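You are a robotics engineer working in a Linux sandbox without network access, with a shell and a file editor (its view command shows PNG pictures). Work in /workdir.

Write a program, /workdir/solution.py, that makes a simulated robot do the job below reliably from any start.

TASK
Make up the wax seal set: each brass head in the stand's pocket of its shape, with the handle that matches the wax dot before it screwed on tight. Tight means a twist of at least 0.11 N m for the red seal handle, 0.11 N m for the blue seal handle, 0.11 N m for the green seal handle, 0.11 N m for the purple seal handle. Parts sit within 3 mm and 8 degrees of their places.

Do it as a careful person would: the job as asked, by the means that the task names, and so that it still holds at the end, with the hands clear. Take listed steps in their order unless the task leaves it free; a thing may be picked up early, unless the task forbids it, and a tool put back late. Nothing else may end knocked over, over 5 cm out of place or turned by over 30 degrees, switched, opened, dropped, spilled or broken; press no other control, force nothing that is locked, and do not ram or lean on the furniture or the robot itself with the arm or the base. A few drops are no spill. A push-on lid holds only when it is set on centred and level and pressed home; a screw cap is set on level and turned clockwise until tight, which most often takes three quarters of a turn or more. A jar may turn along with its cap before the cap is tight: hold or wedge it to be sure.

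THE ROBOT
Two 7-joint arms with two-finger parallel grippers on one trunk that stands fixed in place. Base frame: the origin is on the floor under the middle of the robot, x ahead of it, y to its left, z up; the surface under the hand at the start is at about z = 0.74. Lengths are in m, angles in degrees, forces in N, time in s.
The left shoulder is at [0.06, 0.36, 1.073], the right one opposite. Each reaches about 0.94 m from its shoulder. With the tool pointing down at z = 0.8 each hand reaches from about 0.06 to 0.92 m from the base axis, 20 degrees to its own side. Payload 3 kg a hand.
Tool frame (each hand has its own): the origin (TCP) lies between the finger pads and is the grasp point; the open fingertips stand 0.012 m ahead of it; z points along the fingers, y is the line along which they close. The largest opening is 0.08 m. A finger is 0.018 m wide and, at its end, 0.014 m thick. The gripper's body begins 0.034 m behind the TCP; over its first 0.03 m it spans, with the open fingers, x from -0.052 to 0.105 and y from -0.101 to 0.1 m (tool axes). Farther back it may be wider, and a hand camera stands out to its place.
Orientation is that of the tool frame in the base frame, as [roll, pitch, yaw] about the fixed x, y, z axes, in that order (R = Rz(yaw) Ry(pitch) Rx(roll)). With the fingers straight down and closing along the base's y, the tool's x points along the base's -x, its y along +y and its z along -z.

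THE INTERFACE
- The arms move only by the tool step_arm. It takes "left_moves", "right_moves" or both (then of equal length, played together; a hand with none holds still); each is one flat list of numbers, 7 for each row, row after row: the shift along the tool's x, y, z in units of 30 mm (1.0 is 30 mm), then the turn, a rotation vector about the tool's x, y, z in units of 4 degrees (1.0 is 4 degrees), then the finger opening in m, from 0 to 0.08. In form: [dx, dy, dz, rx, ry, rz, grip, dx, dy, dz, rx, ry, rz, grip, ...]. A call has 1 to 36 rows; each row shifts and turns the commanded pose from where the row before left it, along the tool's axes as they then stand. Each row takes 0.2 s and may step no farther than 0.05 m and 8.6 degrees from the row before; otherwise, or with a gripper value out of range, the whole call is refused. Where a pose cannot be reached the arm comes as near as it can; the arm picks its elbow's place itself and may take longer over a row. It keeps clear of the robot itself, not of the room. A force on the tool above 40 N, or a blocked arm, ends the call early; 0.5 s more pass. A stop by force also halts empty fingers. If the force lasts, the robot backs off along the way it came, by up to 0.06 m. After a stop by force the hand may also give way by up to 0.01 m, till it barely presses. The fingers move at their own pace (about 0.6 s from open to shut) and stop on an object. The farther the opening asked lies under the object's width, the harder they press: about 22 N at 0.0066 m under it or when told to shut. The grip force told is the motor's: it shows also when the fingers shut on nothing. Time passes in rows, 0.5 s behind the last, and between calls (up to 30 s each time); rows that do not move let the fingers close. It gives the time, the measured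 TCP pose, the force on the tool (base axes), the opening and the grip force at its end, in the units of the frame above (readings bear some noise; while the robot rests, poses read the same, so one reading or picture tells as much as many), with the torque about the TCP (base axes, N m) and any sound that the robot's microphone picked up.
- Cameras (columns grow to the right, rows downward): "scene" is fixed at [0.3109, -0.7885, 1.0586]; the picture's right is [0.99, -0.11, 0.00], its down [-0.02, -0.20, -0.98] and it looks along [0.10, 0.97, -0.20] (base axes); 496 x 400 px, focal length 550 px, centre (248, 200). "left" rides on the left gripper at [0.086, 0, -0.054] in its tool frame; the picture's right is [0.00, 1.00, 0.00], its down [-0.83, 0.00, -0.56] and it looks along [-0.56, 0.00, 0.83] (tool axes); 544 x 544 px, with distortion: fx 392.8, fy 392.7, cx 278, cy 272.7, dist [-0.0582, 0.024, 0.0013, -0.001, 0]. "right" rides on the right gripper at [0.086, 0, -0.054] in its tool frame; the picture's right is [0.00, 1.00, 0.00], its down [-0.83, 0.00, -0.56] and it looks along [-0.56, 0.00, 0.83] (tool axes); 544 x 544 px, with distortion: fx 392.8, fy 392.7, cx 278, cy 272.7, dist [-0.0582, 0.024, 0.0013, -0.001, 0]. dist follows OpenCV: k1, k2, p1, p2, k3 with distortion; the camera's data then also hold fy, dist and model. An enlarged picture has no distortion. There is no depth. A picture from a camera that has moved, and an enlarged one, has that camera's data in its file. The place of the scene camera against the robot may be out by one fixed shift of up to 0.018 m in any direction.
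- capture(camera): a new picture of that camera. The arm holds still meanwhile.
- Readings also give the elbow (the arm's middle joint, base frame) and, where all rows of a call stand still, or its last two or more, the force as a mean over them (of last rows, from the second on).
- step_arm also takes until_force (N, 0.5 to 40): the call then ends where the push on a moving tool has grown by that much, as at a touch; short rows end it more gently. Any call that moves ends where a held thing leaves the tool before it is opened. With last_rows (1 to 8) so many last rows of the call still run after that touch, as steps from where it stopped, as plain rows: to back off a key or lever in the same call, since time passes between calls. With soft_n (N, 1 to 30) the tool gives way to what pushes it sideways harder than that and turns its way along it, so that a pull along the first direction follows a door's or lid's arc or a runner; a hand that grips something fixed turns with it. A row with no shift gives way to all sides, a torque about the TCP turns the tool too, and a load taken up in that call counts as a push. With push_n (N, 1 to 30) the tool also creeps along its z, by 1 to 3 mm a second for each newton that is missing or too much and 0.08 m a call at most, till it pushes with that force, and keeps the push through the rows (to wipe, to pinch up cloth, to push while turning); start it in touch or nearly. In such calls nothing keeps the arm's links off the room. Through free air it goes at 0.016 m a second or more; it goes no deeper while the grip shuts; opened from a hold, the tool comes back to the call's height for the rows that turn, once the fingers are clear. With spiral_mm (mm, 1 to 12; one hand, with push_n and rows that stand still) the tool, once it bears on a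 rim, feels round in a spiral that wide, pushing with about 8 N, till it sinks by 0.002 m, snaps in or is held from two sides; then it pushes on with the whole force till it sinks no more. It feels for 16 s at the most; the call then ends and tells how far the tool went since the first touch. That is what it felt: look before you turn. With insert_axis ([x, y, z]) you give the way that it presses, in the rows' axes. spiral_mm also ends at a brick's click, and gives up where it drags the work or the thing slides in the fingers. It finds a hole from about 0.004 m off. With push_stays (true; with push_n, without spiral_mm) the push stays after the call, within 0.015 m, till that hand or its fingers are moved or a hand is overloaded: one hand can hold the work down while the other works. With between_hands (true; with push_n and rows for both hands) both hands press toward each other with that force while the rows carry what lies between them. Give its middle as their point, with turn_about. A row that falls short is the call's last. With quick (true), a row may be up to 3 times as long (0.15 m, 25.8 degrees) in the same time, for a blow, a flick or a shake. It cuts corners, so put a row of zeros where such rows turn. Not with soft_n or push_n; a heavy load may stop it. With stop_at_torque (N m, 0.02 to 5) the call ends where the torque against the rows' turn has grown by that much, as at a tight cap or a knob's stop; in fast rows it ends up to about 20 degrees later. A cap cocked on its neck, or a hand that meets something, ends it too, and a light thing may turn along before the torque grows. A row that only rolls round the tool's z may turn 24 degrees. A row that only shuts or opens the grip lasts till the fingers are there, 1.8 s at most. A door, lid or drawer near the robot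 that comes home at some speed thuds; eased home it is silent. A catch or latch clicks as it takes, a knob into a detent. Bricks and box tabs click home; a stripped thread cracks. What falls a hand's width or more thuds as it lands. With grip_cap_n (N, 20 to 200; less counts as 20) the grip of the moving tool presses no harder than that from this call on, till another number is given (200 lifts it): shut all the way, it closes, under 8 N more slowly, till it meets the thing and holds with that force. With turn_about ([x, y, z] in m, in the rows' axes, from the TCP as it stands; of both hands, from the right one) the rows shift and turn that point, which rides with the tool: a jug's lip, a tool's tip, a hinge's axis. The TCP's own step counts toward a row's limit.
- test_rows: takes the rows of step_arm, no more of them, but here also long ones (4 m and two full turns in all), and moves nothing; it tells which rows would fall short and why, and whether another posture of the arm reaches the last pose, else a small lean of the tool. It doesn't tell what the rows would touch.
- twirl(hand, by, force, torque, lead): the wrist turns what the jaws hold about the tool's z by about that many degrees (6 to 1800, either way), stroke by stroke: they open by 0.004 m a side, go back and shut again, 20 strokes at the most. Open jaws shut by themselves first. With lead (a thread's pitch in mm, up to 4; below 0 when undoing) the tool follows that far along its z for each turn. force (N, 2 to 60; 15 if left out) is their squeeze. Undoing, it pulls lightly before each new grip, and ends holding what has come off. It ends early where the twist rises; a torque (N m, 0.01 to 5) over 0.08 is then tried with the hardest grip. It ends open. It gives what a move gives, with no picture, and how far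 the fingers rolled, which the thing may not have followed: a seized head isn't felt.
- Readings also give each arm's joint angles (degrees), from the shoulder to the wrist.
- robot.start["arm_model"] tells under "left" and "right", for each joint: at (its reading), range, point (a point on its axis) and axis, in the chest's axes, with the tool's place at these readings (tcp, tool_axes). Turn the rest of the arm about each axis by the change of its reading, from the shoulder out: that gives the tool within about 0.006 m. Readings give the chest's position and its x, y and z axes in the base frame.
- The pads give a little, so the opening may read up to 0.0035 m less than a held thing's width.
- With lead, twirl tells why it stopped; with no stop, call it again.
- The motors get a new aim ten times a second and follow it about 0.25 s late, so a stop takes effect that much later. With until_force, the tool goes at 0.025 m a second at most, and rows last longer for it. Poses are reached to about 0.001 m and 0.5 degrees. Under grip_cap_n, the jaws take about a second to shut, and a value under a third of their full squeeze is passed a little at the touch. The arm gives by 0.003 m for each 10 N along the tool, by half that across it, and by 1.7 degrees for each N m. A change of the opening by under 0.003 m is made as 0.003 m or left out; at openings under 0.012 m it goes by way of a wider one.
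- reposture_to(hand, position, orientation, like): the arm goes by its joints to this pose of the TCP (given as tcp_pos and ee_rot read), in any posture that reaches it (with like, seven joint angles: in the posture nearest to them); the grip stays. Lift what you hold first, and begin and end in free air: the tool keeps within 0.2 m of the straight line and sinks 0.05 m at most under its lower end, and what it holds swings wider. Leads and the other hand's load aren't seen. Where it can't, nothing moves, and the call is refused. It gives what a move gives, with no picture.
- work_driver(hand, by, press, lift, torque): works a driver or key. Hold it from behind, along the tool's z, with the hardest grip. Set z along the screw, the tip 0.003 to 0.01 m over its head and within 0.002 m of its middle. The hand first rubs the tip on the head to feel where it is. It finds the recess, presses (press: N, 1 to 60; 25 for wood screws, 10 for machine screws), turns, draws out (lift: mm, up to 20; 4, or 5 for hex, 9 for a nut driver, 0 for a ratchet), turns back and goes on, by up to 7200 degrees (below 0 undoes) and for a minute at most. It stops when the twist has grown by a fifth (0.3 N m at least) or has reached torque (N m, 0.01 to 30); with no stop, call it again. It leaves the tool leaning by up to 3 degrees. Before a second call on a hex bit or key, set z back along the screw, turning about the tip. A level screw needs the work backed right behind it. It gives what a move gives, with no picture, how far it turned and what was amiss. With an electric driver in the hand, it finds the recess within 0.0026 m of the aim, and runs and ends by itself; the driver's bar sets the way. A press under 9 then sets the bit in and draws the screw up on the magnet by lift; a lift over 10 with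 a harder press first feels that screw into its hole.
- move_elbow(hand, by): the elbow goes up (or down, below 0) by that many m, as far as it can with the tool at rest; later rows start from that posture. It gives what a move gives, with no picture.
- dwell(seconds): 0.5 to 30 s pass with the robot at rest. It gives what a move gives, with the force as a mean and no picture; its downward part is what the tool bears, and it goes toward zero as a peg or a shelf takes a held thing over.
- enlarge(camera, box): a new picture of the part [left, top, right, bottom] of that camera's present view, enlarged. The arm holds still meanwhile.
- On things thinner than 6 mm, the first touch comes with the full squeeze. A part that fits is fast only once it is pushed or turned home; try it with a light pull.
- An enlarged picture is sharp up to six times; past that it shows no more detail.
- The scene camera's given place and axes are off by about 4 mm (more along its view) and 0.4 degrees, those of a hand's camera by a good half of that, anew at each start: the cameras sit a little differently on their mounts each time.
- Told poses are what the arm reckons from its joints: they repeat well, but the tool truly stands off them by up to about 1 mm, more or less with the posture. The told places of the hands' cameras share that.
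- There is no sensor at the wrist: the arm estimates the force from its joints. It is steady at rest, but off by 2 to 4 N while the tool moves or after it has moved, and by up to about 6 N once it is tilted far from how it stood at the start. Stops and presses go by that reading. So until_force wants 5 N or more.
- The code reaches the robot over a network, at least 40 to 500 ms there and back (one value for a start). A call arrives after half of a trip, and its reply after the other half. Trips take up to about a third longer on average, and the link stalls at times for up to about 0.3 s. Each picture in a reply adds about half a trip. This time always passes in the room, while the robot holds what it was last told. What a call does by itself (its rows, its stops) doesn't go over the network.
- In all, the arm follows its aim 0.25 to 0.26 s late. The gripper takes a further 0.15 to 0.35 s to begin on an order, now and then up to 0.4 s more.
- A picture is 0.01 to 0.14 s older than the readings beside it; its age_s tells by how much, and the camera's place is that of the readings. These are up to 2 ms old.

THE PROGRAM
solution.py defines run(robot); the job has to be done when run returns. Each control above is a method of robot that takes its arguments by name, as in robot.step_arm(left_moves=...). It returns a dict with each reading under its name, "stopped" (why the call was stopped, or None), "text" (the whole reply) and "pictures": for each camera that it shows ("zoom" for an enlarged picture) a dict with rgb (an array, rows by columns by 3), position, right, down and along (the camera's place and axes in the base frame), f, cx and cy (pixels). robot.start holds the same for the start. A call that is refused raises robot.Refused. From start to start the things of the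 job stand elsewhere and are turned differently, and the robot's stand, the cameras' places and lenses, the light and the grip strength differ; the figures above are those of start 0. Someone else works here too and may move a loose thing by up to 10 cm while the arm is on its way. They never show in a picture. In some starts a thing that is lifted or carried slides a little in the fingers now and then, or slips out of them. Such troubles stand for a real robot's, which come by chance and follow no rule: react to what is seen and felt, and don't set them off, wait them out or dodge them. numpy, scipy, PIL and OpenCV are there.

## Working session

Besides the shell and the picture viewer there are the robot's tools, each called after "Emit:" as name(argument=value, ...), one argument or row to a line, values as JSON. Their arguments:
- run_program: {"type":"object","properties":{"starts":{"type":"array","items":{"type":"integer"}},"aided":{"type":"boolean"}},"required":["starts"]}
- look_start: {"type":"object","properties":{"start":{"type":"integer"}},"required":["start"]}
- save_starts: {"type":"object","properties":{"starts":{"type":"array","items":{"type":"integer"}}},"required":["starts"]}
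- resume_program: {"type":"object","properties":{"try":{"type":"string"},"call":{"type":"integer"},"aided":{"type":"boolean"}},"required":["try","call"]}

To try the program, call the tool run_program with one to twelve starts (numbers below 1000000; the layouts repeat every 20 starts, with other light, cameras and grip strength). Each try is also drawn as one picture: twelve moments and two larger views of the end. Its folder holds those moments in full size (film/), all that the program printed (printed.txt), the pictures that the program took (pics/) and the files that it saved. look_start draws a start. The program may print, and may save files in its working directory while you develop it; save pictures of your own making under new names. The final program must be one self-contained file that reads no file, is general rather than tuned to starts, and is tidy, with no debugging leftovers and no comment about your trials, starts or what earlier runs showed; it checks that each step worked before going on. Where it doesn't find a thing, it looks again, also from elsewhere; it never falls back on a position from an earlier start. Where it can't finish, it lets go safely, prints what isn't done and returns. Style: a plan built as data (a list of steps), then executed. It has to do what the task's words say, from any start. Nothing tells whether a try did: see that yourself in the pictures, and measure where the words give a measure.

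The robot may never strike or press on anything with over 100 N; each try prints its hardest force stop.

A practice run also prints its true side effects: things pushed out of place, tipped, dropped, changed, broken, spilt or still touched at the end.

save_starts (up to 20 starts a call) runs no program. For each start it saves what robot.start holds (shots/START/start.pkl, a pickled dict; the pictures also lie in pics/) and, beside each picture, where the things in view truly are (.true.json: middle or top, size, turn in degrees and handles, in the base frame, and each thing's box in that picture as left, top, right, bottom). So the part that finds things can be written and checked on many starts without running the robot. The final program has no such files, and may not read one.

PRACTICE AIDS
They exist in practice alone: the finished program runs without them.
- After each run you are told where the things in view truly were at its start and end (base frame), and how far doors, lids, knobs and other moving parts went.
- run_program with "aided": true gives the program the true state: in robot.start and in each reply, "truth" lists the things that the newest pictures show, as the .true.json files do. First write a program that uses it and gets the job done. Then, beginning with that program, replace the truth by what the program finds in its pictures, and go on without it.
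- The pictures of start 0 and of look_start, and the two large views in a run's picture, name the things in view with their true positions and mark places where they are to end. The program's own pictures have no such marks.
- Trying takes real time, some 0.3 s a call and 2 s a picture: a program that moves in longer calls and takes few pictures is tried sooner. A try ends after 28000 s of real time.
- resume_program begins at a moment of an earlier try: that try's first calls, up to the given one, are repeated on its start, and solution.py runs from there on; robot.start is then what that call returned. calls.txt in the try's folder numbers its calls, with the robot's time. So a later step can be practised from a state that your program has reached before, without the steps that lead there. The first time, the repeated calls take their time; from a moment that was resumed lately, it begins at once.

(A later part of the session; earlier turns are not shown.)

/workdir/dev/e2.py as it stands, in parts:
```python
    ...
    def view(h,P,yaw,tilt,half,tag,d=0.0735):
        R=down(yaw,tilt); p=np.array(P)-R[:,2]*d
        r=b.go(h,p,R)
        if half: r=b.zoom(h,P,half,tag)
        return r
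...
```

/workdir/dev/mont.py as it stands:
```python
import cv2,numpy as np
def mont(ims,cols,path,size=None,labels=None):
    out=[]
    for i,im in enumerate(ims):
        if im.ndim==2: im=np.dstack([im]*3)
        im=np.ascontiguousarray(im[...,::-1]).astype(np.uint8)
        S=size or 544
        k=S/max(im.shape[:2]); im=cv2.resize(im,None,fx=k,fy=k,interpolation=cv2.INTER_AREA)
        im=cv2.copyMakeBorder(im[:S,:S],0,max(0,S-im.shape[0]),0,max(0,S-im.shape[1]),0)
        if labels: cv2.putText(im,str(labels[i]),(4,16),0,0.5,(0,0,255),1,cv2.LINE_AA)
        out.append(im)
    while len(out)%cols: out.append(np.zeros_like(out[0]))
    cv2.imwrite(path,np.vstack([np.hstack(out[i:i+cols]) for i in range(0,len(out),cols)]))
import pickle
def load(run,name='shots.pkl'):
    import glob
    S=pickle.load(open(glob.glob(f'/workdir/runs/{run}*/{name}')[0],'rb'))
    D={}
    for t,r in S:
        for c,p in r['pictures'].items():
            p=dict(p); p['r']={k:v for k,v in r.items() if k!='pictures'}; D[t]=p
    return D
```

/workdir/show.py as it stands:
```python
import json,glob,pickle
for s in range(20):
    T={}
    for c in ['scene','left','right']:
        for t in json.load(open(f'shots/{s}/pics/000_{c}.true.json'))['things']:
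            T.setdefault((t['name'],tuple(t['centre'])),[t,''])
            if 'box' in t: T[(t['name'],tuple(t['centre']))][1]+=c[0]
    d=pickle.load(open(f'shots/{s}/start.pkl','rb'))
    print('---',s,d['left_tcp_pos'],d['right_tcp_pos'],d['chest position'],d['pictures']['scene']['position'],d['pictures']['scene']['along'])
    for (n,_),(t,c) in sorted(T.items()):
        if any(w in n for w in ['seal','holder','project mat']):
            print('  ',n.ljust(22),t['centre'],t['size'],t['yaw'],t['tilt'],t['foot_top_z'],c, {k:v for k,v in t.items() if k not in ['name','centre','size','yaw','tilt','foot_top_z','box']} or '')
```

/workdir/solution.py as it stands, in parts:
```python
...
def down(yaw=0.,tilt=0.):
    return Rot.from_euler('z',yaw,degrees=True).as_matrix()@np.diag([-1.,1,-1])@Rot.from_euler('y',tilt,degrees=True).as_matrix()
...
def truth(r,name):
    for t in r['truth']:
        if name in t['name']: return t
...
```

View /workdir/start0/pics/000_scene.png

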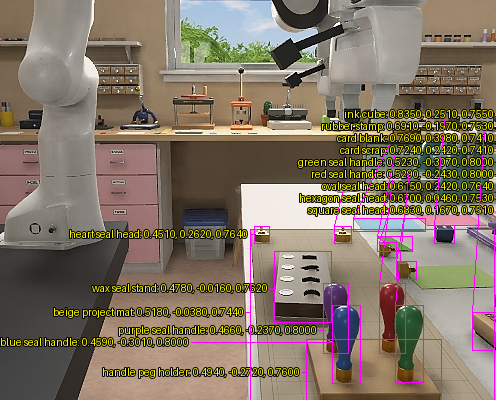

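```bash
cd /workdir && python3 show.py | cut -c1-120 | grep -v "spare\|stamp" | sed 's/seal //; s/\[0\.0[0-9]*, 0\.0[0-9]*, 0\.0[0-9]*\]//' | awk '{$1=$1};1' | head -130
```

```text
--- 0 [0.6134, 0.3085, 1.0034] [0.506, -0.1896, 1.0262] [0.0001, 0.0001, 1.0729] [ 0.3109 -0.7885 1.0586] [ 0.1031 0.9
beige project mat [0.518, -0.038, 0.744] [0.78, 0.235, 0.009] -96.0 0 [0.74, 0.749] slr
blue handle [0.459, -0.301, 0.8] 174.0 0 [0.761, 0.84] sr
green handle [0.523, -0.307, 0.8] 174.0 0 [0.761, 0.84] sr
handle peg holder [0.494, -0.272, 0.76] [0.12, 0.12, 0.022] -96.0 0 [0.749, 0.77] sr
heart head [0.451, 0.262, 0.764] -81.0 0 [0.749, 0.779] s
hexagon head [0.67, 0.046, 0.753] 81.0 90 [0.734, 0.771] sr
oval head [0.615, 0.242, 0.764] 159.0 0 [0.749, 0.779] sl
purple handle [0.466, -0.237, 0.8] 174.0 0 [0.761, 0.84] sr
red handle [0.529, -0.243, 0.8] 174.0 0 [0.761, 0.84] sr
square head [0.683, 0.167, 0.751] 61.0 90 [0.74, 0.763] sl
wax stand [0.478, -0.016, 0.762] [0.235, 0.08, 0.026] -102.0 0 [0.749, 0.775] sr
--- 1 [0.5828, 0.1375, 1.0438] [0.4803, -0.2272, 1.042] [-0.0001, -0.0001, 1.073] [ 0.7848 -0.6797 1.2291] [-0.4656 0.
beige project mat [0.503, -0.023, 0.744] [0.78, 0.235, 0.009] -96.0 0 [0.74, 0.749] slr
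blue handle [0.445, -0.286, 0.8] 174.0 0 [0.761, 0.84] sr
green handle [0.509, -0.292, 0.8] 174.0 0 [0.761, 0.84] sr
handle peg holder [0.48, -0.257, 0.76] [0.12, 0.12, 0.022] -96.0 0 [0.749, 0.77] sr
heart head [0.41, 0.086, 0.764] 144.0 0 [0.749, 0.779] s
hexagon head [0.622, 0.069, 0.764] 150.0 0 [0.749, 0.779] slr
oval head [0.65, 0.161, 0.76] 3.0 27 [0.739, 0.782] sl
purple handle [0.451, -0.222, 0.8] 174.0 0 [0.761, 0.84] sr
red handle [0.515, -0.229, 0.8] 174.0 0 [0.761, 0.84] sr
square head [0.463, 0.199, 0.764] 38.0 0 [0.749, 0.779] s
wax stand [0.606, -0.034, 0.762] [0.235, 0.08, 0.026] 6.0 0 [0.749, 0.775] slr
--- 2 [0.5395, 0.2716, 1.0737] [0.6083, -0.2799, 1.0275] [-0.0, -0.0, 1.073] [1.191 0.461 1.1305] [-0.8279 -0.4641 -0.
beige project mat [0.604, 0.018, 0.744] [0.78, 0.235, 0.009] -85.0 0 [0.74, 0.749] slr
blue handle [0.596, -0.251, 0.8] -175.0 0 [0.761, 0.84] sr
green handle [0.66, -0.245, 0.8] -175.0 0 [0.761, 0.84] sr
handle peg holder [0.625, -0.216, 0.76] [0.12, 0.12, 0.022] -85.0 0 [0.749, 0.77] sr
heart head [0.511, -0.045, 0.764] 56.0 0 [0.749, 0.779] s
hexagon head [0.465, 0.298, 0.764] -20.0 0 [0.749, 0.779] sl
oval head [0.55, 0.361, 0.764] 57.0 0 [0.749, 0.779] sl
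purple handle [0.591, -0.187, 0.8] -175.0 0 [0.761, 0.84] sr
red handle [0.654, -0.181, 0.8] -175.0 0 [0.761, 0.84] sr
square head [0.617, 0.243, 0.764] -82.0 0 [0.749, 0.779] sl
wax stand [0.716, 0.053, 0.762] [0.235, 0.08, 0.026] 107.0 0 [0.749, 0.775] slr
--- 3 [0.5607, 0.1769, 1.0354] [0.5691, -0.2854, 1.0369] [0.0001, 0.0, 1.0728] [ 0.0853 -0.6071 1.2581] [ 0.5011 0.747
beige project mat [0.554, -0.015, 0.744] [0.78, 0.235, 0.009] -93.0 0 [0.74, 0.749] slr
blue handle [0.509, -0.28, 0.8] 177.0 0 [0.761, 0.84] sr
green handle [0.573, -0.283, 0.8] 177.0 0 [0.761, 0.84] sr
handle peg holder [0.543, -0.25, 0.76] [0.12, 0.12, 0.022] -93.0 0 [0.749, 0.77] sr
heart head [0.453, -0.093, 0.764] 114.0 0 [0.749, 0.779] s
hexagon head [0.465, 0.146, 0.764] -157.0 0 [0.749, 0.779] sl
oval head [0.541, 0.313, 0.764] -122.0 0 [0.749, 0.779] sl
purple handle [0.512, -0.216, 0.8] 177.0 0 [0.761, 0.84] sr
red handle [0.576, -0.219, 0.8] 177.0 0 [0.761, 0.84] sr
square head [0.47, 0.238, 0.764] -41.0 0 [0.749, 0.779] sl
wax stand [0.65, 0.075, 0.762] [0.235, 0.08, 0.026] 134.0 0 [0.749, 0.775] slr
--- 4 [0.5653, 0.2534, 1.0876] [0.5939, -0.1952, 1.0462] [0.0001, 0.0002, 1.0729] [ 0.3369 -0.8118 1.135 ] [ 0.0451 0.
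beige project mat [0.459, -0.035, 0.744] [0.78, 0.235, 0.009] -91.0 0 [0.74, 0.749] slr
blue handle [0.423, -0.302, 0.8] 179.0 0 [0.761, 0.84] s
green handle [0.487, -0.303, 0.8] 179.0 0 [0.761, 0.84] sr
handle peg holder [0.456, -0.27, 0.76] [0.12, 0.12, 0.022] -91.0 0 [0.749, 0.77] sr
heart head [0.566, 0.006, 0.764] 123.0 0 [0.749, 0.779] slr
hexagon head [0.42, 0.275, 0.764] 42.0 0 [0.749, 0.779] s
oval head [0.546, 0.297, 0.764] 130.0 0 [0.749, 0.779] sl
purple handle [0.424, -0.238, 0.8] 179.0 0 [0.761, 0.84] s
red handle [0.488, -0.239, 0.8] 179.0 0 [0.761, 0.84] sr
square head [0.519, -0.036, 0.764] 86.0 0 [0.749, 0.779] sr
wax stand [0.587, 0.166, 0.762] [0.235, 0.08, 0.026] -15.0 4 [0.74, 0.783] sl
--- 5 [0.5487, 0.1039, 1.0632] [0.5017, -0.4846, 1.0202] [0.0001, -0.0002, 1.0732] [ 0.9773 -0.6516 1.09 ] [-0.7429 0
beige project mat [0.447, -0.049, 0.744] [0.78, 0.235, 0.009] -93.0 0 [0.74, 0.749] slr
blue handle [0.4, -0.313, 0.8] 177.0 0 [0.761, 0.84] sr
green handle [0.464, -0.317, 0.8] 177.0 0 [0.761, 0.84] sr
handle peg holder [0.433, -0.283, 0.76] [0.12, 0.12, 0.022] -93.0 0 [0.749, 0.77] sr
heart head [0.513, -0.046, 0.764] -94.0 0 [0.749, 0.779] sl
hexagon head [0.585, 0.056, 0.759] -29.0 46 [0.735, 0.783] sl
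oval head [0.347, -0.056, 0.764] 44.0 0 [0.749, 0.779] s
purple handle [0.403, -0.249, 0.8] 177.0 0 [0.761, 0.84] s
red handle [0.467, -0.253, 0.8] 177.0 0 [0.761, 0.84] s
square head [0.445, 0.234, 0.764] -162.0 0 [0.749, 0.779] sl
wax stand [0.427, -0.048, 0.762] [0.235, 0.08, 0.026] -93.0 0 [0.749, 0.775] sl
--- 6 [0.4987, 0.1641, 1.0209] [0.6336, -0.2337, 1.0127] [-0.0001, -0.0001, 1.0729] [ 0.1796 -0.7077 1.1273] [ 0.4401
beige project mat [0.59, -0.005, 0.744] [0.78, 0.235, 0.009] -95.0 0 [0.74, 0.749] slr
blue handle [0.536, -0.268, 0.8] 175.0 0 [0.761, 0.84] sr
green handle [0.6, -0.273, 0.8] 175.0 0 [0.761, 0.84] sr
handle peg holder [0.57, -0.239, 0.76] [0.12, 0.12, 0.022] -95.0 0 [0.749, 0.77] sr
heart head [0.74, 0.251, 0.76] -100.0 30 [0.739, 0.78] sl
hexagon head [0.515, 0.282, 0.764] -97.0 0 [0.749, 0.779] sl
oval head [0.676, 0.201, 0.764] 10.0 0 [0.749, 0.779] sl
purple handle [0.541, -0.204, 0.8] 175.0 0 [0.761, 0.84] sr
red handle [0.605, -0.21, 0.8] 175.0 0 [0.761, 0.84] sr
square head [0.683, -0.009, 0.764] 165.0 0 [0.749, 0.779] slr
wax stand [0.57, -0.003, 0.762] [0.235, 0.08, 0.026] -95.0 0 [0.749, 0.775] slr
--- 7 [0.6228, 0.2823, 1.0574] [0.6388, -0.1465, 1.0323] [-0.0, -0.0, 1.073] [ 0.1875 -0.6857 1.0966] [ 0.3211 0.9167
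blue handle [0.423, -0.189, 0.8] 179.0 0 [0.761, 0.84] s
green handle [0.487, -0.19, 0.8] 179.0 0 [0.761, 0.84] s
handle peg holder [0.455, -0.157, 0.76] [0.12, 0.12, 0.022] -91.0 0 [0.749, 0.77] s
heart head [0.48, 0.363, 0.764] -58.0 0 [0.749, 0.779] s
hexagon head [0.354, 0.191, 0.764] 76.0 0 [0.749, 0.779] s
oval head [0.533, 0.007, 0.764] 9.0 0 [0.749, 0.779] sr
purple handle [0.424, -0.125, 0.8] 179.0 0 [0.761, 0.84] s
red handle [0.488, -0.126, 0.8] 179.0 0 [0.761, 0.84] s
square head [0.531, 0.141, 0.764] -58.0 0 [0.749, 0.779] sl
wax stand [0.439, 0.078, 0.762] [0.235, 0.08, 0.026] -91.0 0 [0.749, 0.775] s
--- 8 [0.5111, 0.1256, 0.9927] [0.5448, -0.35, 1.0382] [-0.0, -0.0, 1.073] [1.1407 0.2748 1.0853] [-0.8668 -0.4302 -0.25
beige project mat [0.584, -0.062, 0.744] [0.78, 0.235, 0.009] -95.0 0 [0.74, 0.749] slr
blue handle [0.528, -0.325, 0.8] 175.0 0 [0.761, 0.84] sr
green handle [0.591, -0.331, 0.8] 175.0 0 [0.761, 0.84] sr
handle peg holder [0.562, -0.296, 0.76] [0.12, 0.12, 0.022] -95.0 0 [0.749, 0.77] sr
heart head [0.604, 0.146, 0.764] -62.0 0 [0.749, 0.779] sl
hexagon head [0.497, 0.056, 0.764] -18.0 0 [0.749, 0.779] sl
oval head [0.67, -0.094, 0.764] -98.0 0 [0.749, 0.779] slr
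purple handle [0.533, -0.262, 0.8] 175.0 0 [0.761, 0.84] sr
red handle [0.597, -0.267, 0.8] 175.0 0 [0.761, 0.84] sr
square head [0.688, 0.03, 0.764] -102.0 0 [0.749, 0.779] sl
wax stand [0.564, -0.06, 0.762] [0.235, 0.08, 0.026] -95.0 0 [0.749, 0.775] slr
--- 9 [0.5405, 0.1843, 1.0638] [0.5518, -0.2158, 1.1016] [0.0001, -0.0, 1.073] [ 0.7795 -0.6771 1.1234] [-0.528 0.799
beige project mat [0.49, -0.003, 0.744] [0.78, 0.235, 0.009] -95.0 0 [0.74, 0.749] slr
blue handle [0.436, -0.267, 0.8] 175.0 0 [0.761, 0.84] s
green handle [0.5, -0.272, 0.8] 175.0 0 [0.761, 0.84] sr
handle peg holder [0.471, -0.238, 0.76] [0.12, 0.12, 0.022] -95.0 0 [0.749, 0.77] sr
heart head [0.457, 0.321, 0.764] 99.0 0 [0.749, 0.779] sl
hexagon head [0.53, 0.355, 0.764] 103.0 0 [0.749, 0.779] sl
oval head [0.448, 0.142, 0.764] -49.0 0 [0.749, 0.779] sl
purple handle [0.442, -0.203, 0.8] 175.0 0 [0.761, 0.84] s
red handle [0.505, -0.208, 0.8] 175.0 0 [0.761, 0.84] sr
square head [0.629, 0.056, 0.758] -104.0 27 [0.74, 0.777] slr
wax stand [0.524, -0.035, 0.762] [0.235, 0.08, 0.026] 162.0 0 [0.749, 0.775] slr
--- 10 [0.5542, 0.2201, 0.9944] [0.4882, -0.3083, 1.0704] [-0.0001, 0.0, 1.0729] [1.2654 0.2282 1.181 ] [-0.8909 -0.2536
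beige project mat [0.613, 0.002, 0.744] [0.78, 0.235, 0.009] -91.0 0 [0.74, 0.749] slr
blue handle [0.577, -0.265, 0.8] 179.0 0 [0.761, 0.84] sr
green handle [0.64, -0.266, 0.8] 179.0 0 [0.761, 0.84] sr
handle peg holder [0.609, -0.233, 0.76] [0.12, 0.12, 0.022] -91.0 0 [0.749, 0.77] sr
heart head [0.673, 0.051, 0.764] -150.0 0 [0.749, 0.779] sl
hexagon head [0.707, 0.295, 0.764] 3.0 0 [0.749, 0.779] sl
oval head [0.512, 0.084, 0.764] 48.0 0 [0.749, 0.779] sl
purple handle [0.578, -0.201, 0.8] 179.0 0 [0.761, 0.84] sr
red handle [0.642, -0.202, 0.8] 179.0 0 [0.761, 0.84] sr
square head [0.638, 0.306, 0.764] -112.0 0 [0.749, 0.779] sl
```

```bash
cd /workdir && python3 - <<'E'
import sys; sys.path.insert(0,'dev')
from mont import *
import pickle
ims=[]
for s in range(0,20,2):
    d=pickle.load(open(f'shots/{s}/start.pkl','rb'))
    ims+= [d['pictures']['left']['rgb'],d['pictures']['right']['rgb']]
mont(ims,5,'v/a.png',380)
for r in ('002','003','004','006','007','008','010'):
    D=load(r);print(r,list(D))
E
```

```text
002 ['ovala_full', 'ovala', 'ovalb', 'ovalc', 'hearta_full', 'hearta', 'heartb', 'heartc', 'sqa_full', 'sqa', 'sqb', 'sqc', 'hexa_full', 'hexa', 'hexb', 'hexc', 'pocket0', 'pocket1', 'pocket2', 'pocket3', 'stand_full', 'stand', 'blue_full', 'blue']
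003 ['stand0', 'p0_0', 'p1_0', 'p2_0', 'p3_0', 'stand90', 'p0_90', 'p1_90', 'p2_90', 'p3_90', 'stand170', 'p0_170', 'p1_170', 'p2_170', 'p3_170', 'stand-80', 'p0_-80', 'p1_-80', 'p2_-80', 'p3_-80', 'ptop0', 'ptop1', 'ptop2', 'ptop3', 'blue', 'blue2', 'heart_0_30', 'heart_0_-20', 'heart_-90_0', 'heart_-160_0', 'heart_60_0', 'oval_0_30', 'oval_0_-20', 'oval_-90_0', 'oval_-160_0', 'oval_60_0', 'hexagon_0_30', 'hexagon_0_-20', 'hexagon_-90_0', 'hexagon_-160_0', 'hexagon_60_0', 'square_0_30', 'square_0_-20', 'square_-90_0', 'square_-160_0', 'square_60_0', 'fing0.08', 'fing0.028', 'fing0.008', 'scene']
004 ['held', 'helds', 'hover', 'in', 'rel', 'hheld', 'hhover', 'hhovers']
006 ['hheld', 'hhover', 'hhovers']
007 ['hov', 'hovh', 'touch', 'touchh', 'tw0', 'tw0h', 'tw1', 'tw1h', 'tw2', 'tw2h']
008 ['tw0', 'tw0h', 'tw1', 'tw1h', 'tw2', 'tw2h']
010 ['full', 'hovh', 'touchh', 'openh', 's0h', 's1h', 's2h', 's3h', 's4h', 's5h', 's6h', 'endh']
```

View /workdir/v/a.png

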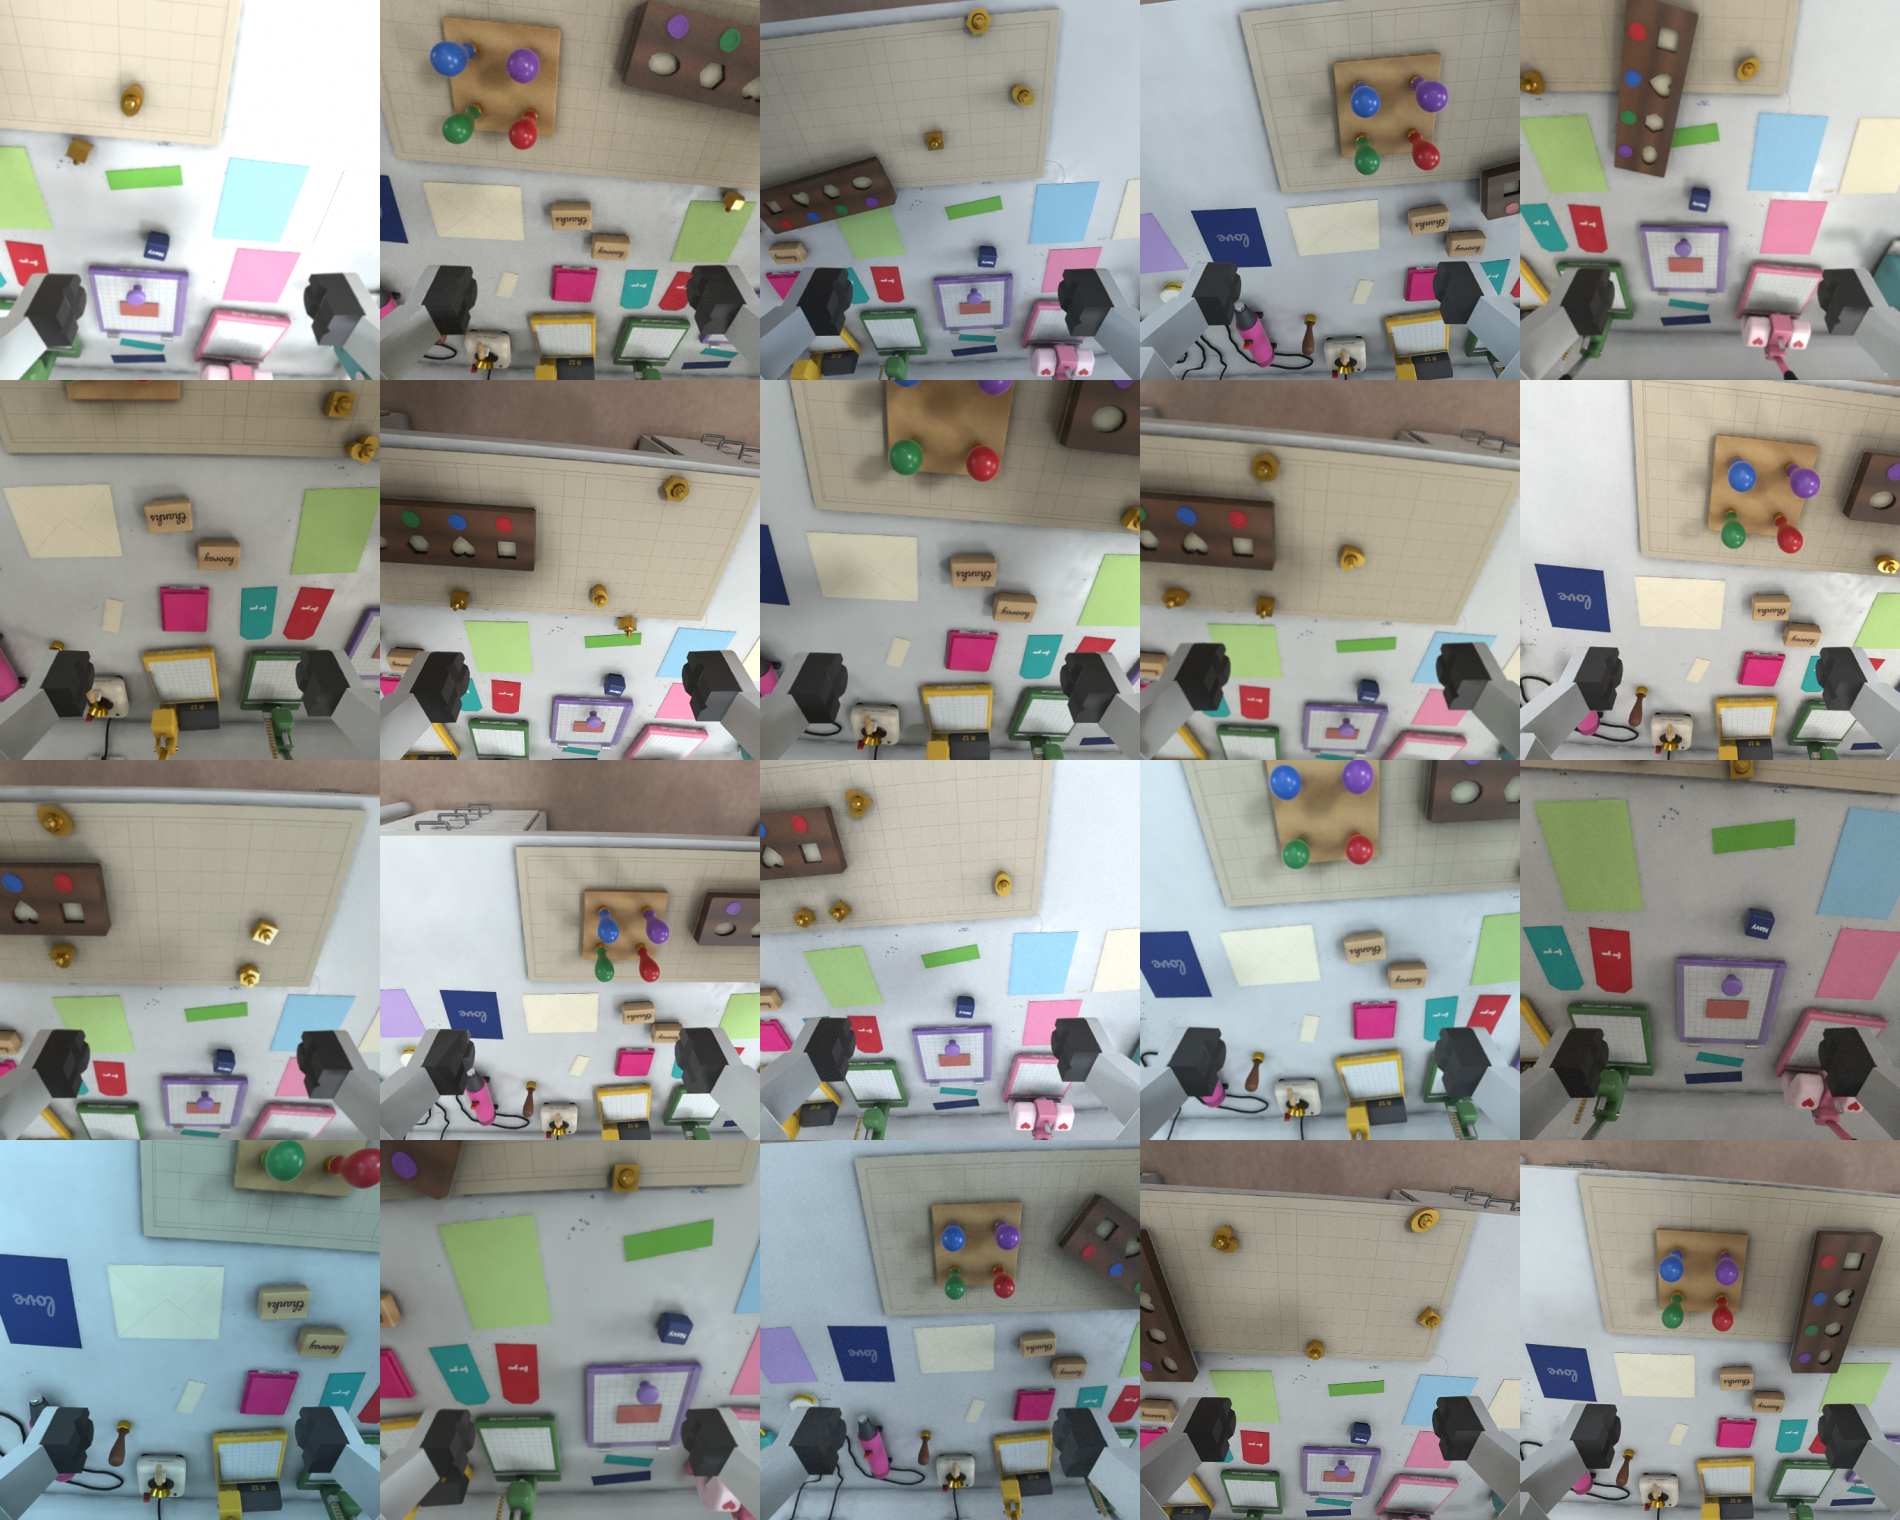

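```bash
cd /workdir && df -h . | tail -1; ls runs/010_start12 runs/010_start12/pics | head -30; cat runs/010_start12/pics/*zoom*.json | head -c 700; echo; head -5 runs/010_start12/calls.txt | cut -c1-200; python3 - <<'E'
import sys; sys.path.insert(0,'dev')
from mont import *
import pickle
d=pickle.load(open('shots/0/start.pkl','rb'))
for h in ('left','right'):
    m=d['arm_model'][h]
    print(h,{k:v for k,v in m.items() if k!='joints'} if isinstance(m,dict) else m)
    if isinstance(m,dict) and 'joints' in m:
        for j in m['joints']: print('  ',j)
D=load('004');E=load('003');F=load('006');G=load('010')
mont([D[k]['rgb'] for k in ('held','helds','hover','in','rel')]+[F[k]['rgb'] for k in F]+[E[k]['rgb'] for k in ('fing0.08','fing0.028','fing0.008')]+[G['endh']['rgb']],4,'v/a.png',440)
E
```

```text
/dev/vda        252G  1.7G   80G   2% /
runs/010_start12:
calls.txt
film
film.png
pics
printed.txt
shots.pkl
solution.py

runs/010_start12/pics:
084_zoom.json
084_zoom.png
089_zoom.json
089_zoom.png
091_zoom.json
091_zoom.png
094_zoom.json
094_zoom.png
096_zoom.json
096_zoom.png
103_zoom.json
103_zoom.png
108_zoom.json
108_zoom.png
114_zoom.json
114_zoom.png
119_zoom.json
119_zoom.png
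124_zoom.json
124_zoom.png
{"position": [0.3066, 0.8808, 1.0797], "right": [-0.9921, -0.1258, 0.0], "down": [-0.0315, 0.2482, -0.9682], "along": [0.1218, -0.9605, -0.2502], "f": 4041.2, "cx": 670.2, "cy": -155.6, "age_s": 0.032}{"position": [0.402, 0.134, 0.9183], "right": [0.0035, 1.0, 0.0019], "down": [0.8261, -0.004, 0.5636], "along": [0.5636, -0.0005, -0.8261], "f": 378.5, "cx": 277.1, "cy": 273.7, "age_s": 0.051}{"position": [0.4004, 0.1322, 0.9166], "right": [0.0037, 1.0, 0.0022], "down": [0.8261, -0.0043, 0.5635], "along": [0.5635, -0.0003, -0.8261], "f": 927.4, "cx": 271.6, "cy": 205.4, "age_s": 0.029}{"position": [0.4004, 0.1323, 0.9128], "right": [0.0034, 1.0, 0.0014], "down": [0.826, -0.0035, 0.5637], "alon
1 2.0 s step_arm
2 3.0 s step_arm
3 3.9 s step_arm
4 4.8 s step_arm
5 5.7 s step_arm
left {'at': [5.41, 5.65, -0.1, 121.96, 0.02, 52.39, 5.3], 'range': [[-164.0, 164.0], [-99.0, 99.0], [-164.0, 164.0], [6.0, 174.0], [-164.0, 164.0], [-33.0, 179.0], [-209.0, 119.0]], 'point': [[0.06, 0.36, 0.0], [0.06, 0.36, 0.0], [0.091, 0.3571, 0.3145], [0.1727, 0.3495, 0.3063], [0.5258, 0.3167, 0.1374], [0.5258, 0.3167, 0.1374], [0.6134, 0.3085, 0.0304]], 'axis': [[0.0, 0.0, -1.0], [0.0942, 0.9956, 0.0], [-0.098, 0.0093, -0.9951], [0.0926, 0.9957, 0.0002], [-0.7888, 0.0732, 0.6102], [0.0924, 0.9957, -0.0001], [0.0, 0.0001, 1.0]], 'slides': [False, False, False, False, False, False, False], 'tcp': [0.6134, 0.3085, -0.0696], 'tool_axes': [[-1.0, 0.0001, 0.0], [0.0001, 1.0, -0.0001], [0.0, -0.0001, -1.0]]}
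right {'at': [15.58, -8.89, 5.23, 135.81, 1.02, 53.04, 20.16], 'range': [[-164.0, 164.0], [-99.0, 99.0], [-164.0, 164.0], [6.0, 174.0], [-164.0, 164.0], [-33.0, 179.0], [-209.0, 119.0]], 'point': [[0.06, -0.36, 0.0], [0.06, -0.36, 0.0], [0.013, -0.3731, 0.3122], [0.0892, -0.3441, 0.3249], [0.4233, -0.2199, 0.16], [0.4233, -0.2199, 0.16], [0.5059, -0.1896, 0.053]], 'axis': [[0.0, 0.0, 1.0], [-0.2686, 0.9632, 0.0], [-0.1488, -0.0415, 0.988], [-0.3543, 0.935, -0.0141], [0.7502, 0.2752, -0.6012], [-0.3442, 0.9389, 0.0002], [0.0001, 0.0002, -1.0]], 'slides': [False, False, False, False, False, False, False], 'tcp': [0.5059, -0.1896, -0.047], 'tool_axes': [[-1.0, 0.0005, 0.0], [0.0005, 1.0, 0.0002], [0.0001, 0.0002, -1.0]]}
```

View /workdir/v/a.png

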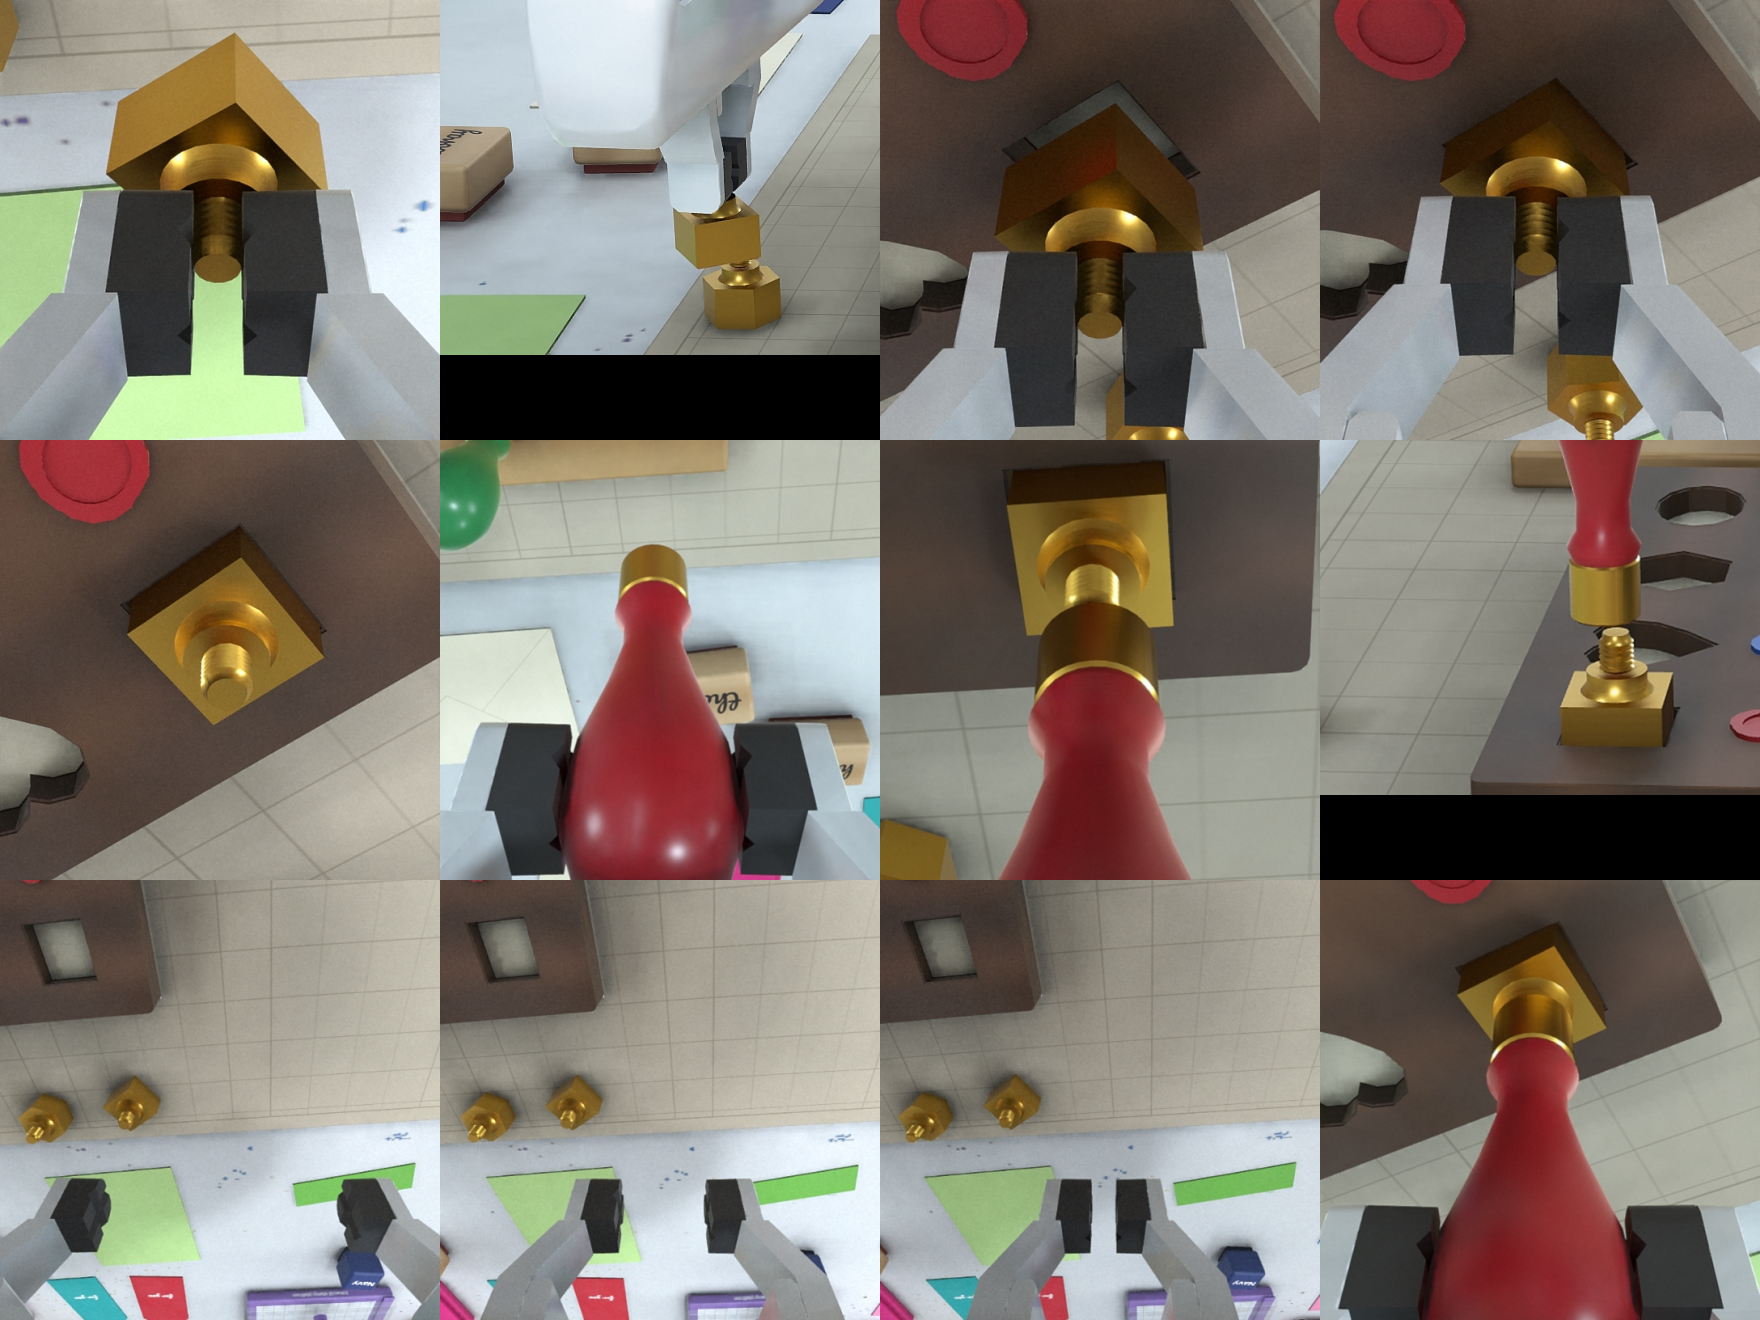

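```bash
mkdir -p /workdir/src && cd /workdir && cat > src/a_geometry.py <<'E'
"""Makes up the wax seal set: each brass head in its pocket, its handle screwed on tight.

Lengths are in mm and angles in degrees. A pose is a 4 x 4 matrix, in the base frame unless its name says otherwise.
"""
import cv2
import numpy as np
from numpy.linalg import inv, norm
from scipy.spatial.transform import Rotation

# ---------------------------------------------------------------- geometry

UP = np.array([0., 0., 1.])
DOWN = np.diag([-1., 1., -1., 1.])


def shift(x=0., y=0., z=0.):
    pose = np.eye(4)
    pose[:3, 3] = x, y, z
    return pose


def turn(x=0., y=0., z=0.):
    """The turn by this rotation vector."""
    pose = np.eye(4)
    pose[:3, :3] = Rotation.from_rotvec([x, y, z], degrees=True).as_matrix()
    return pose


def to_pose(six):
    return shift(*six[:3]) @ turn(*six[3:])


def to_six(pose):
    return np.r_[pose[:3, 3], Rotation.from_matrix(pose[:3, :3]).as_rotvec(degrees=True)]


def carry(pose, points):
    return np.asarray(points, float) @ pose[:3, :3].T + pose[:3, 3]


def unit(vectors):
    return vectors / (norm(vectors, axis=-1, keepdims=True) + 1e-12)


def angle(a, b):
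    return np.degrees(np.arccos(np.clip(unit(a) @ unit(b), -1, 1)))


def bearing(vector):
    return np.degrees(np.arctan2(vector[1], vector[0]))


def wrap(degrees):
    return (degrees + 180) % 360 - 180


def swing(a, b):
    """The rotation vector of the least turn that takes direction a to direction b."""
    return unit(np.cross(a, b)) * angle(a, b)


def tilt(pose):
    return angle(pose[:3, 2], UP)


def tool_pose(target, yaw, lean=0., target_in_tool=(0, 0, 0)):
    """The tool pointing down, leaning about its y, with the target at the given place in its own frame."""
    return shift(*target) @ turn(z=yaw) @ DOWN @ turn(y=lean) @ shift(*np.negative(target_in_tool))


def ngon(sides, a, b=None, phase=0.):
    t = (np.arange(sides) + phase) * 2 * np.pi / sides
    return np.c_[a * np.cos(t), (b or a) * np.sin(t)]


def layer(polygon, z):
    return np.c_[polygon, np.full(len(polygon), float(z))]


def box(x, y, z):
    return np.array([(i, j, k) for i in x for j in y for k in z], float)


def outward(polygon):
    """The outward normal of each side of an anticlockwise polygon."""
    sides = np.roll(polygon, -1, 0) - polygon
    return unit(np.c_[sides[:, 1], -sides[:, 0]])


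def widen(polygon, by):
    after = outward(polygon)
    before = np.roll(after, 1, 0)
    return polygon + by * (after + before) / (1 + (after * before).sum(1))[:, None]


def hull(points):
    """The indices of the convex hull of plane points, anticlockwise."""
    return cv2.convexHull(points.astype(np.float32), returnPoints=False)[:, 0]


def beyond(polygon, points):
    """How far each point lies outside a convex, anticlockwise polygon (below 0: inside)."""
    normals = outward(polygon)
    return (points @ normals.T - (polygon * normals).sum(1)).max(1)

E
cat > src/c_arm.py <<'E'

# ---------------------------------------------------------------- the robot

class Setback(Exception):
    """A step did not work out and may be tried again."""


class View:
    """A picture of a hand's camera, free of distortion."""

    def __init__(self, picture, arm):
        self.rgb = cv2.GaussianBlur(picture['rgb'].astype(np.float32), (0, 0), 0.9)
        self.size = np.array(self.rgb.shape[1::-1])
        self.f = picture['f']
        self.centre = np.array([picture['cx'], picture['cy']]) - 0.5
        self.told = camera_pose(picture)
        self.arm, self.tool, self.opening = arm, arm.pose, arm.opening

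    @property
    def camera(self):
        return self.told @ self.arm.mount

    def project(self, points):
        ahead = carry(inv(self.camera), points)
        return ahead[..., :2] / np.maximum(ahead[..., 2:], 1) * self.f + self.centre

    def ray(self, pixel):
        return unit(self.camera[:3, :3] @ np.r_[(pixel - self.centre) / self.f, 1])

    def at_height(self, pixel, z):
        eye, ray = self.camera[:3, 3], self.ray(pixel)
        return eye + ray * (z - eye[2]) / ray[2]

    def scale(self, point):
        """Pixels to the mm at this point."""
        return self.f / max(carry(inv(self.camera), point)[2], 1)

    def sample(self, pixels):
        pixels = pixels.astype(np.float32)
        return cv2.remap(self.rgb, pixels[..., 0], pixels[..., 1], cv2.INTER_LINEAR, borderMode=cv2.BORDER_REPLICATE)


def camera_pose(picture):
    pose = shift(*np.multiply(picture['position'], 1000))
    pose[:3, :3] = Rotation.from_matrix(np.c_[picture['right'], picture['down'], picture['along']]).as_matrix()
    return pose


class Arm:
    """One arm with its gripper and camera. `aim` is the commanded pose, `pose` the measured one."""

    def __init__(self, robot, hand, readings):
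        self.robot, self.hand, self.readings = robot, hand, readings
        self.side = 1 if hand == 'right' else -1
        model, picture = robot.start['arm_model'][hand], robot.start['pictures'][hand]
        self.shoulder = np.add(readings['chest position'], model['point'][0]) * 1000
        self.roll_range = model['range'][6]
        self.lens = picture['f'], np.array([picture['cx'], picture['cy']]), np.array(picture['rgb'].shape[1::-1])
        self.camera_in_tool = inv(self.pose) @ camera_pose(picture)
        self.mount = np.eye(4)
        self.calibrated = False
        self.aim, self.grip = self.pose, 80.
        self.rest = tool_pose((400, -650 * self.side, 1000), 0)

    def read(self, name):
        return np.array(self.readings[f'{self.hand}_{name}'], float)

    @property
    def pose(self):
        pose = shift(*self.read('tcp_pos') * 1000)
        pose[:3, :3] = Rotation.from_euler('xyz', self.read('ee_rot'), degrees=True).as_matrix()
        return pose

    @property
    def opening(self):
        return float(self.read('opening')) * 1000

    def heading(self, point):
        return bearing(point - self.shoulder)

    def stretch(self, pose):
        """How far the flange is from the shoulder with the tool at this pose."""
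        return norm(carry(pose, (0, 0, -210)) - self.shoulder)

    def split(self, pose):
        """A pose as the wrist's roll from the middle of its range, the tool's yaw, and its swing from straight down."""
        off_plumb = swing(-UP, pose[:3, 2])
        yaw = bearing((turn(*-off_plumb) @ pose @ DOWN)[:3, 0])
        middle = self.heading(carry(pose, (0, 0, -210))) + 45 * self.side
        roll = wrap(yaw - middle)
        return roll, middle + roll, off_plumb

    def path(self, start, goals, step, degrees):
        """Poses from start through the goals, in straight lines, with the wrist inside its range."""
        poses = [start]
        for goal in goals:
            a, b = (np.r_[pose[:3, 3], self.split(pose)[2], self.split(pose)[1]] for pose in (poses[-1], goal))
            count = int(max(norm((b - a)[:3]) / step, (norm((b - a)[3:6]) + abs(b[6] - a[6])) / degrees)) + 1
            poses += [to_pose(c[:6]) @ turn(z=c[6]) @ DOWN for c in np.linspace(a, b, count + 1)[1:]]
        return poses

    def rows(self, poses):
        steps = [to_six(inv(a) @ b) / [30, 30, 30, 4, 4, 4] for a, b in zip(poses, poses[1:])]
        return [float(value) for step in steps for value in (*step, self.grip / 1000)]

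    def reaches(self, *goals):
        rows = self.rows(self.path(self.aim, goals, 1000, 70))
        try:
            return 'fall short' not in self.robot.test_rows(**{self.hand + '_moves': rows})['text']
        except self.robot.Refused:
            return False

    def play(self, poses, **options):
        """Goes through poses that begin at the aim. Returns whether it got to the last one."""
        for first in range(0, len(poses) - 1, 36):
            part = poses[first:first + 37]
            reply = self.robot.step_arm(**{self.hand + '_moves': self.rows(part)}, **options)
            self.readings.update(reply)
            miss = to_six(inv(part[-1]) @ self.pose)
            if reply['stopped'] or norm(miss[:3]) > 5 or norm(miss[3:]) > 4:
                self.aim = self.pose
                return False
            self.aim = part[-1]
        return True

    def move(self, *goals, step=35., **options):
        return self.play(self.path(self.aim, goals, step, 8), **options)

    def go(self, *goals, **options):
        if not self.move(*goals, **options):
            raise Setback(f'the {self.hand} hand was stopped on its way')

    def set_grip(self, opening):
        self.grip = opening
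        self.play([self.aim, self.aim])

    def look(self, target=None, radius=45.):
        """A picture of what lies within the radius of the target, or of the camera's whole view."""
        f, centre, size = self.lens
        corner, width = np.zeros(2), size
        if target is not None:
            ahead = carry(inv(self.pose @ self.camera_in_tool @ self.mount), target)
            width = np.full(2, np.clip(2 * f * radius / ahead[2], 90, size.min()))
            corner = np.clip(centre + f * ahead[:2] / ahead[2] - width / 2, 0, size - width)
        corner = corner.astype(int)
        reply = self.robot.enlarge(camera=self.hand, box=[int(v) for v in (*corner, *(corner + width.astype(int)))])
        return View(reply['pictures']['zoom'], self)

E
cat > dev/rec.py <<'E'

# ---- development harness
import pickle as _pk, time as _tm
class Recorder:
    def __init__(s,robot):
        s._r=robot; s.start=robot.start; s.Refused=robot.Refused; s.log=[('start',{},robot.start)]; s.truth={}; s._see(robot.start)
    def _see(s,r):
        for t in r.get('truth') or []: s.truth[t['name']]=t
    def __getattr__(s,n):
        def f(**k):
            try: r=getattr(s._r,n)(**k)
            except s.Refused as e:
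                s.log.append((n,k,str(e))); print('REFUSED',n,str(e)[:200]); raise
            s._see(r); s.log.append((n,k,r))
            if r.get('stopped'): print('   [call %d stopped: %s]'%(len(s.log)-1,str(r['stopped'])[:150]))
            return r
        return f
    def dump(s):
        _pk.dump(s.log,open('log.pkl','wb'))
E
cat > dev/collect.py <<'E'
def run(robot):
    R=Recorder(robot); rd=dict(robot.start); tags=[]
    arms={h:Arm(R,h,rd) for h in('left','right')}
    def use(a):
        for o in arms.values():
            if o is not a and norm(o.aim[:3,3]-o.rest[:3,3])>30: o.go(o.rest,step=45)
    def shot(a,tag,T,*z):
        use(a)
        if not a.reaches(T): print('no reach',tag,a.hand,round(a.stretch(T))); return
        ok=a.move(T,step=45); a.look(*z); tags.append((tag,len(R.log)-1,a.hand,a.pose,a.opening))
        if not ok: print('miss',tag,to_six(inv(T)@a.pose).round(1))
    try:
        for h,ys in (('right',(-80,-300)),('left',(140,360))):
            a=arms[h]
            for y in ys: shot(a,'survey',tool_pose((520,y,1150),0,26,(86,0,-54)))
        t=R.truth['wax seal stand'];S=np.array(t['centre'])*1e3+[0,0,13]
        for h in ('left','right'):
            a=arms[h];az=a.heading(S)
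            for dy,lean,p in ((-75,0,(-60,0,170)),(0,22,(-50,0,150)),(85,0,(-60,0,170)),(180,25,(-50,0,150))):
                shot(a,'stand',tool_pose(S,az+dy*a.side,lean,p))
            for n,t in list(R.truth.items()):
                if not(n.endswith('seal head') or n.endswith('seal handle')):continue
                P=np.array(t['centre'])*1e3
                if (norm(P-arms['left'].shoulder)<norm(P-arms['right'].shoulder))!=(h=='left'):continue
                az=a.heading(P)
                for dy in(-50,50): shot(a,n,tool_pose(P,az+dy,0,(-30,0,130 if 'head' in n else 110)),P,45 if 'head' in n else 60)
    finally:
        R.dump();_pk.dump((tags,R.truth),open('tags.pkl','wb'))
        print('t',rd['time_s'],len(tags))
E
cat src/a_geometry.py src/c_arm.py dev/rec.py dev/collect.py > solution.py; python3 -c "import solution"
```

```text
(no output)
```

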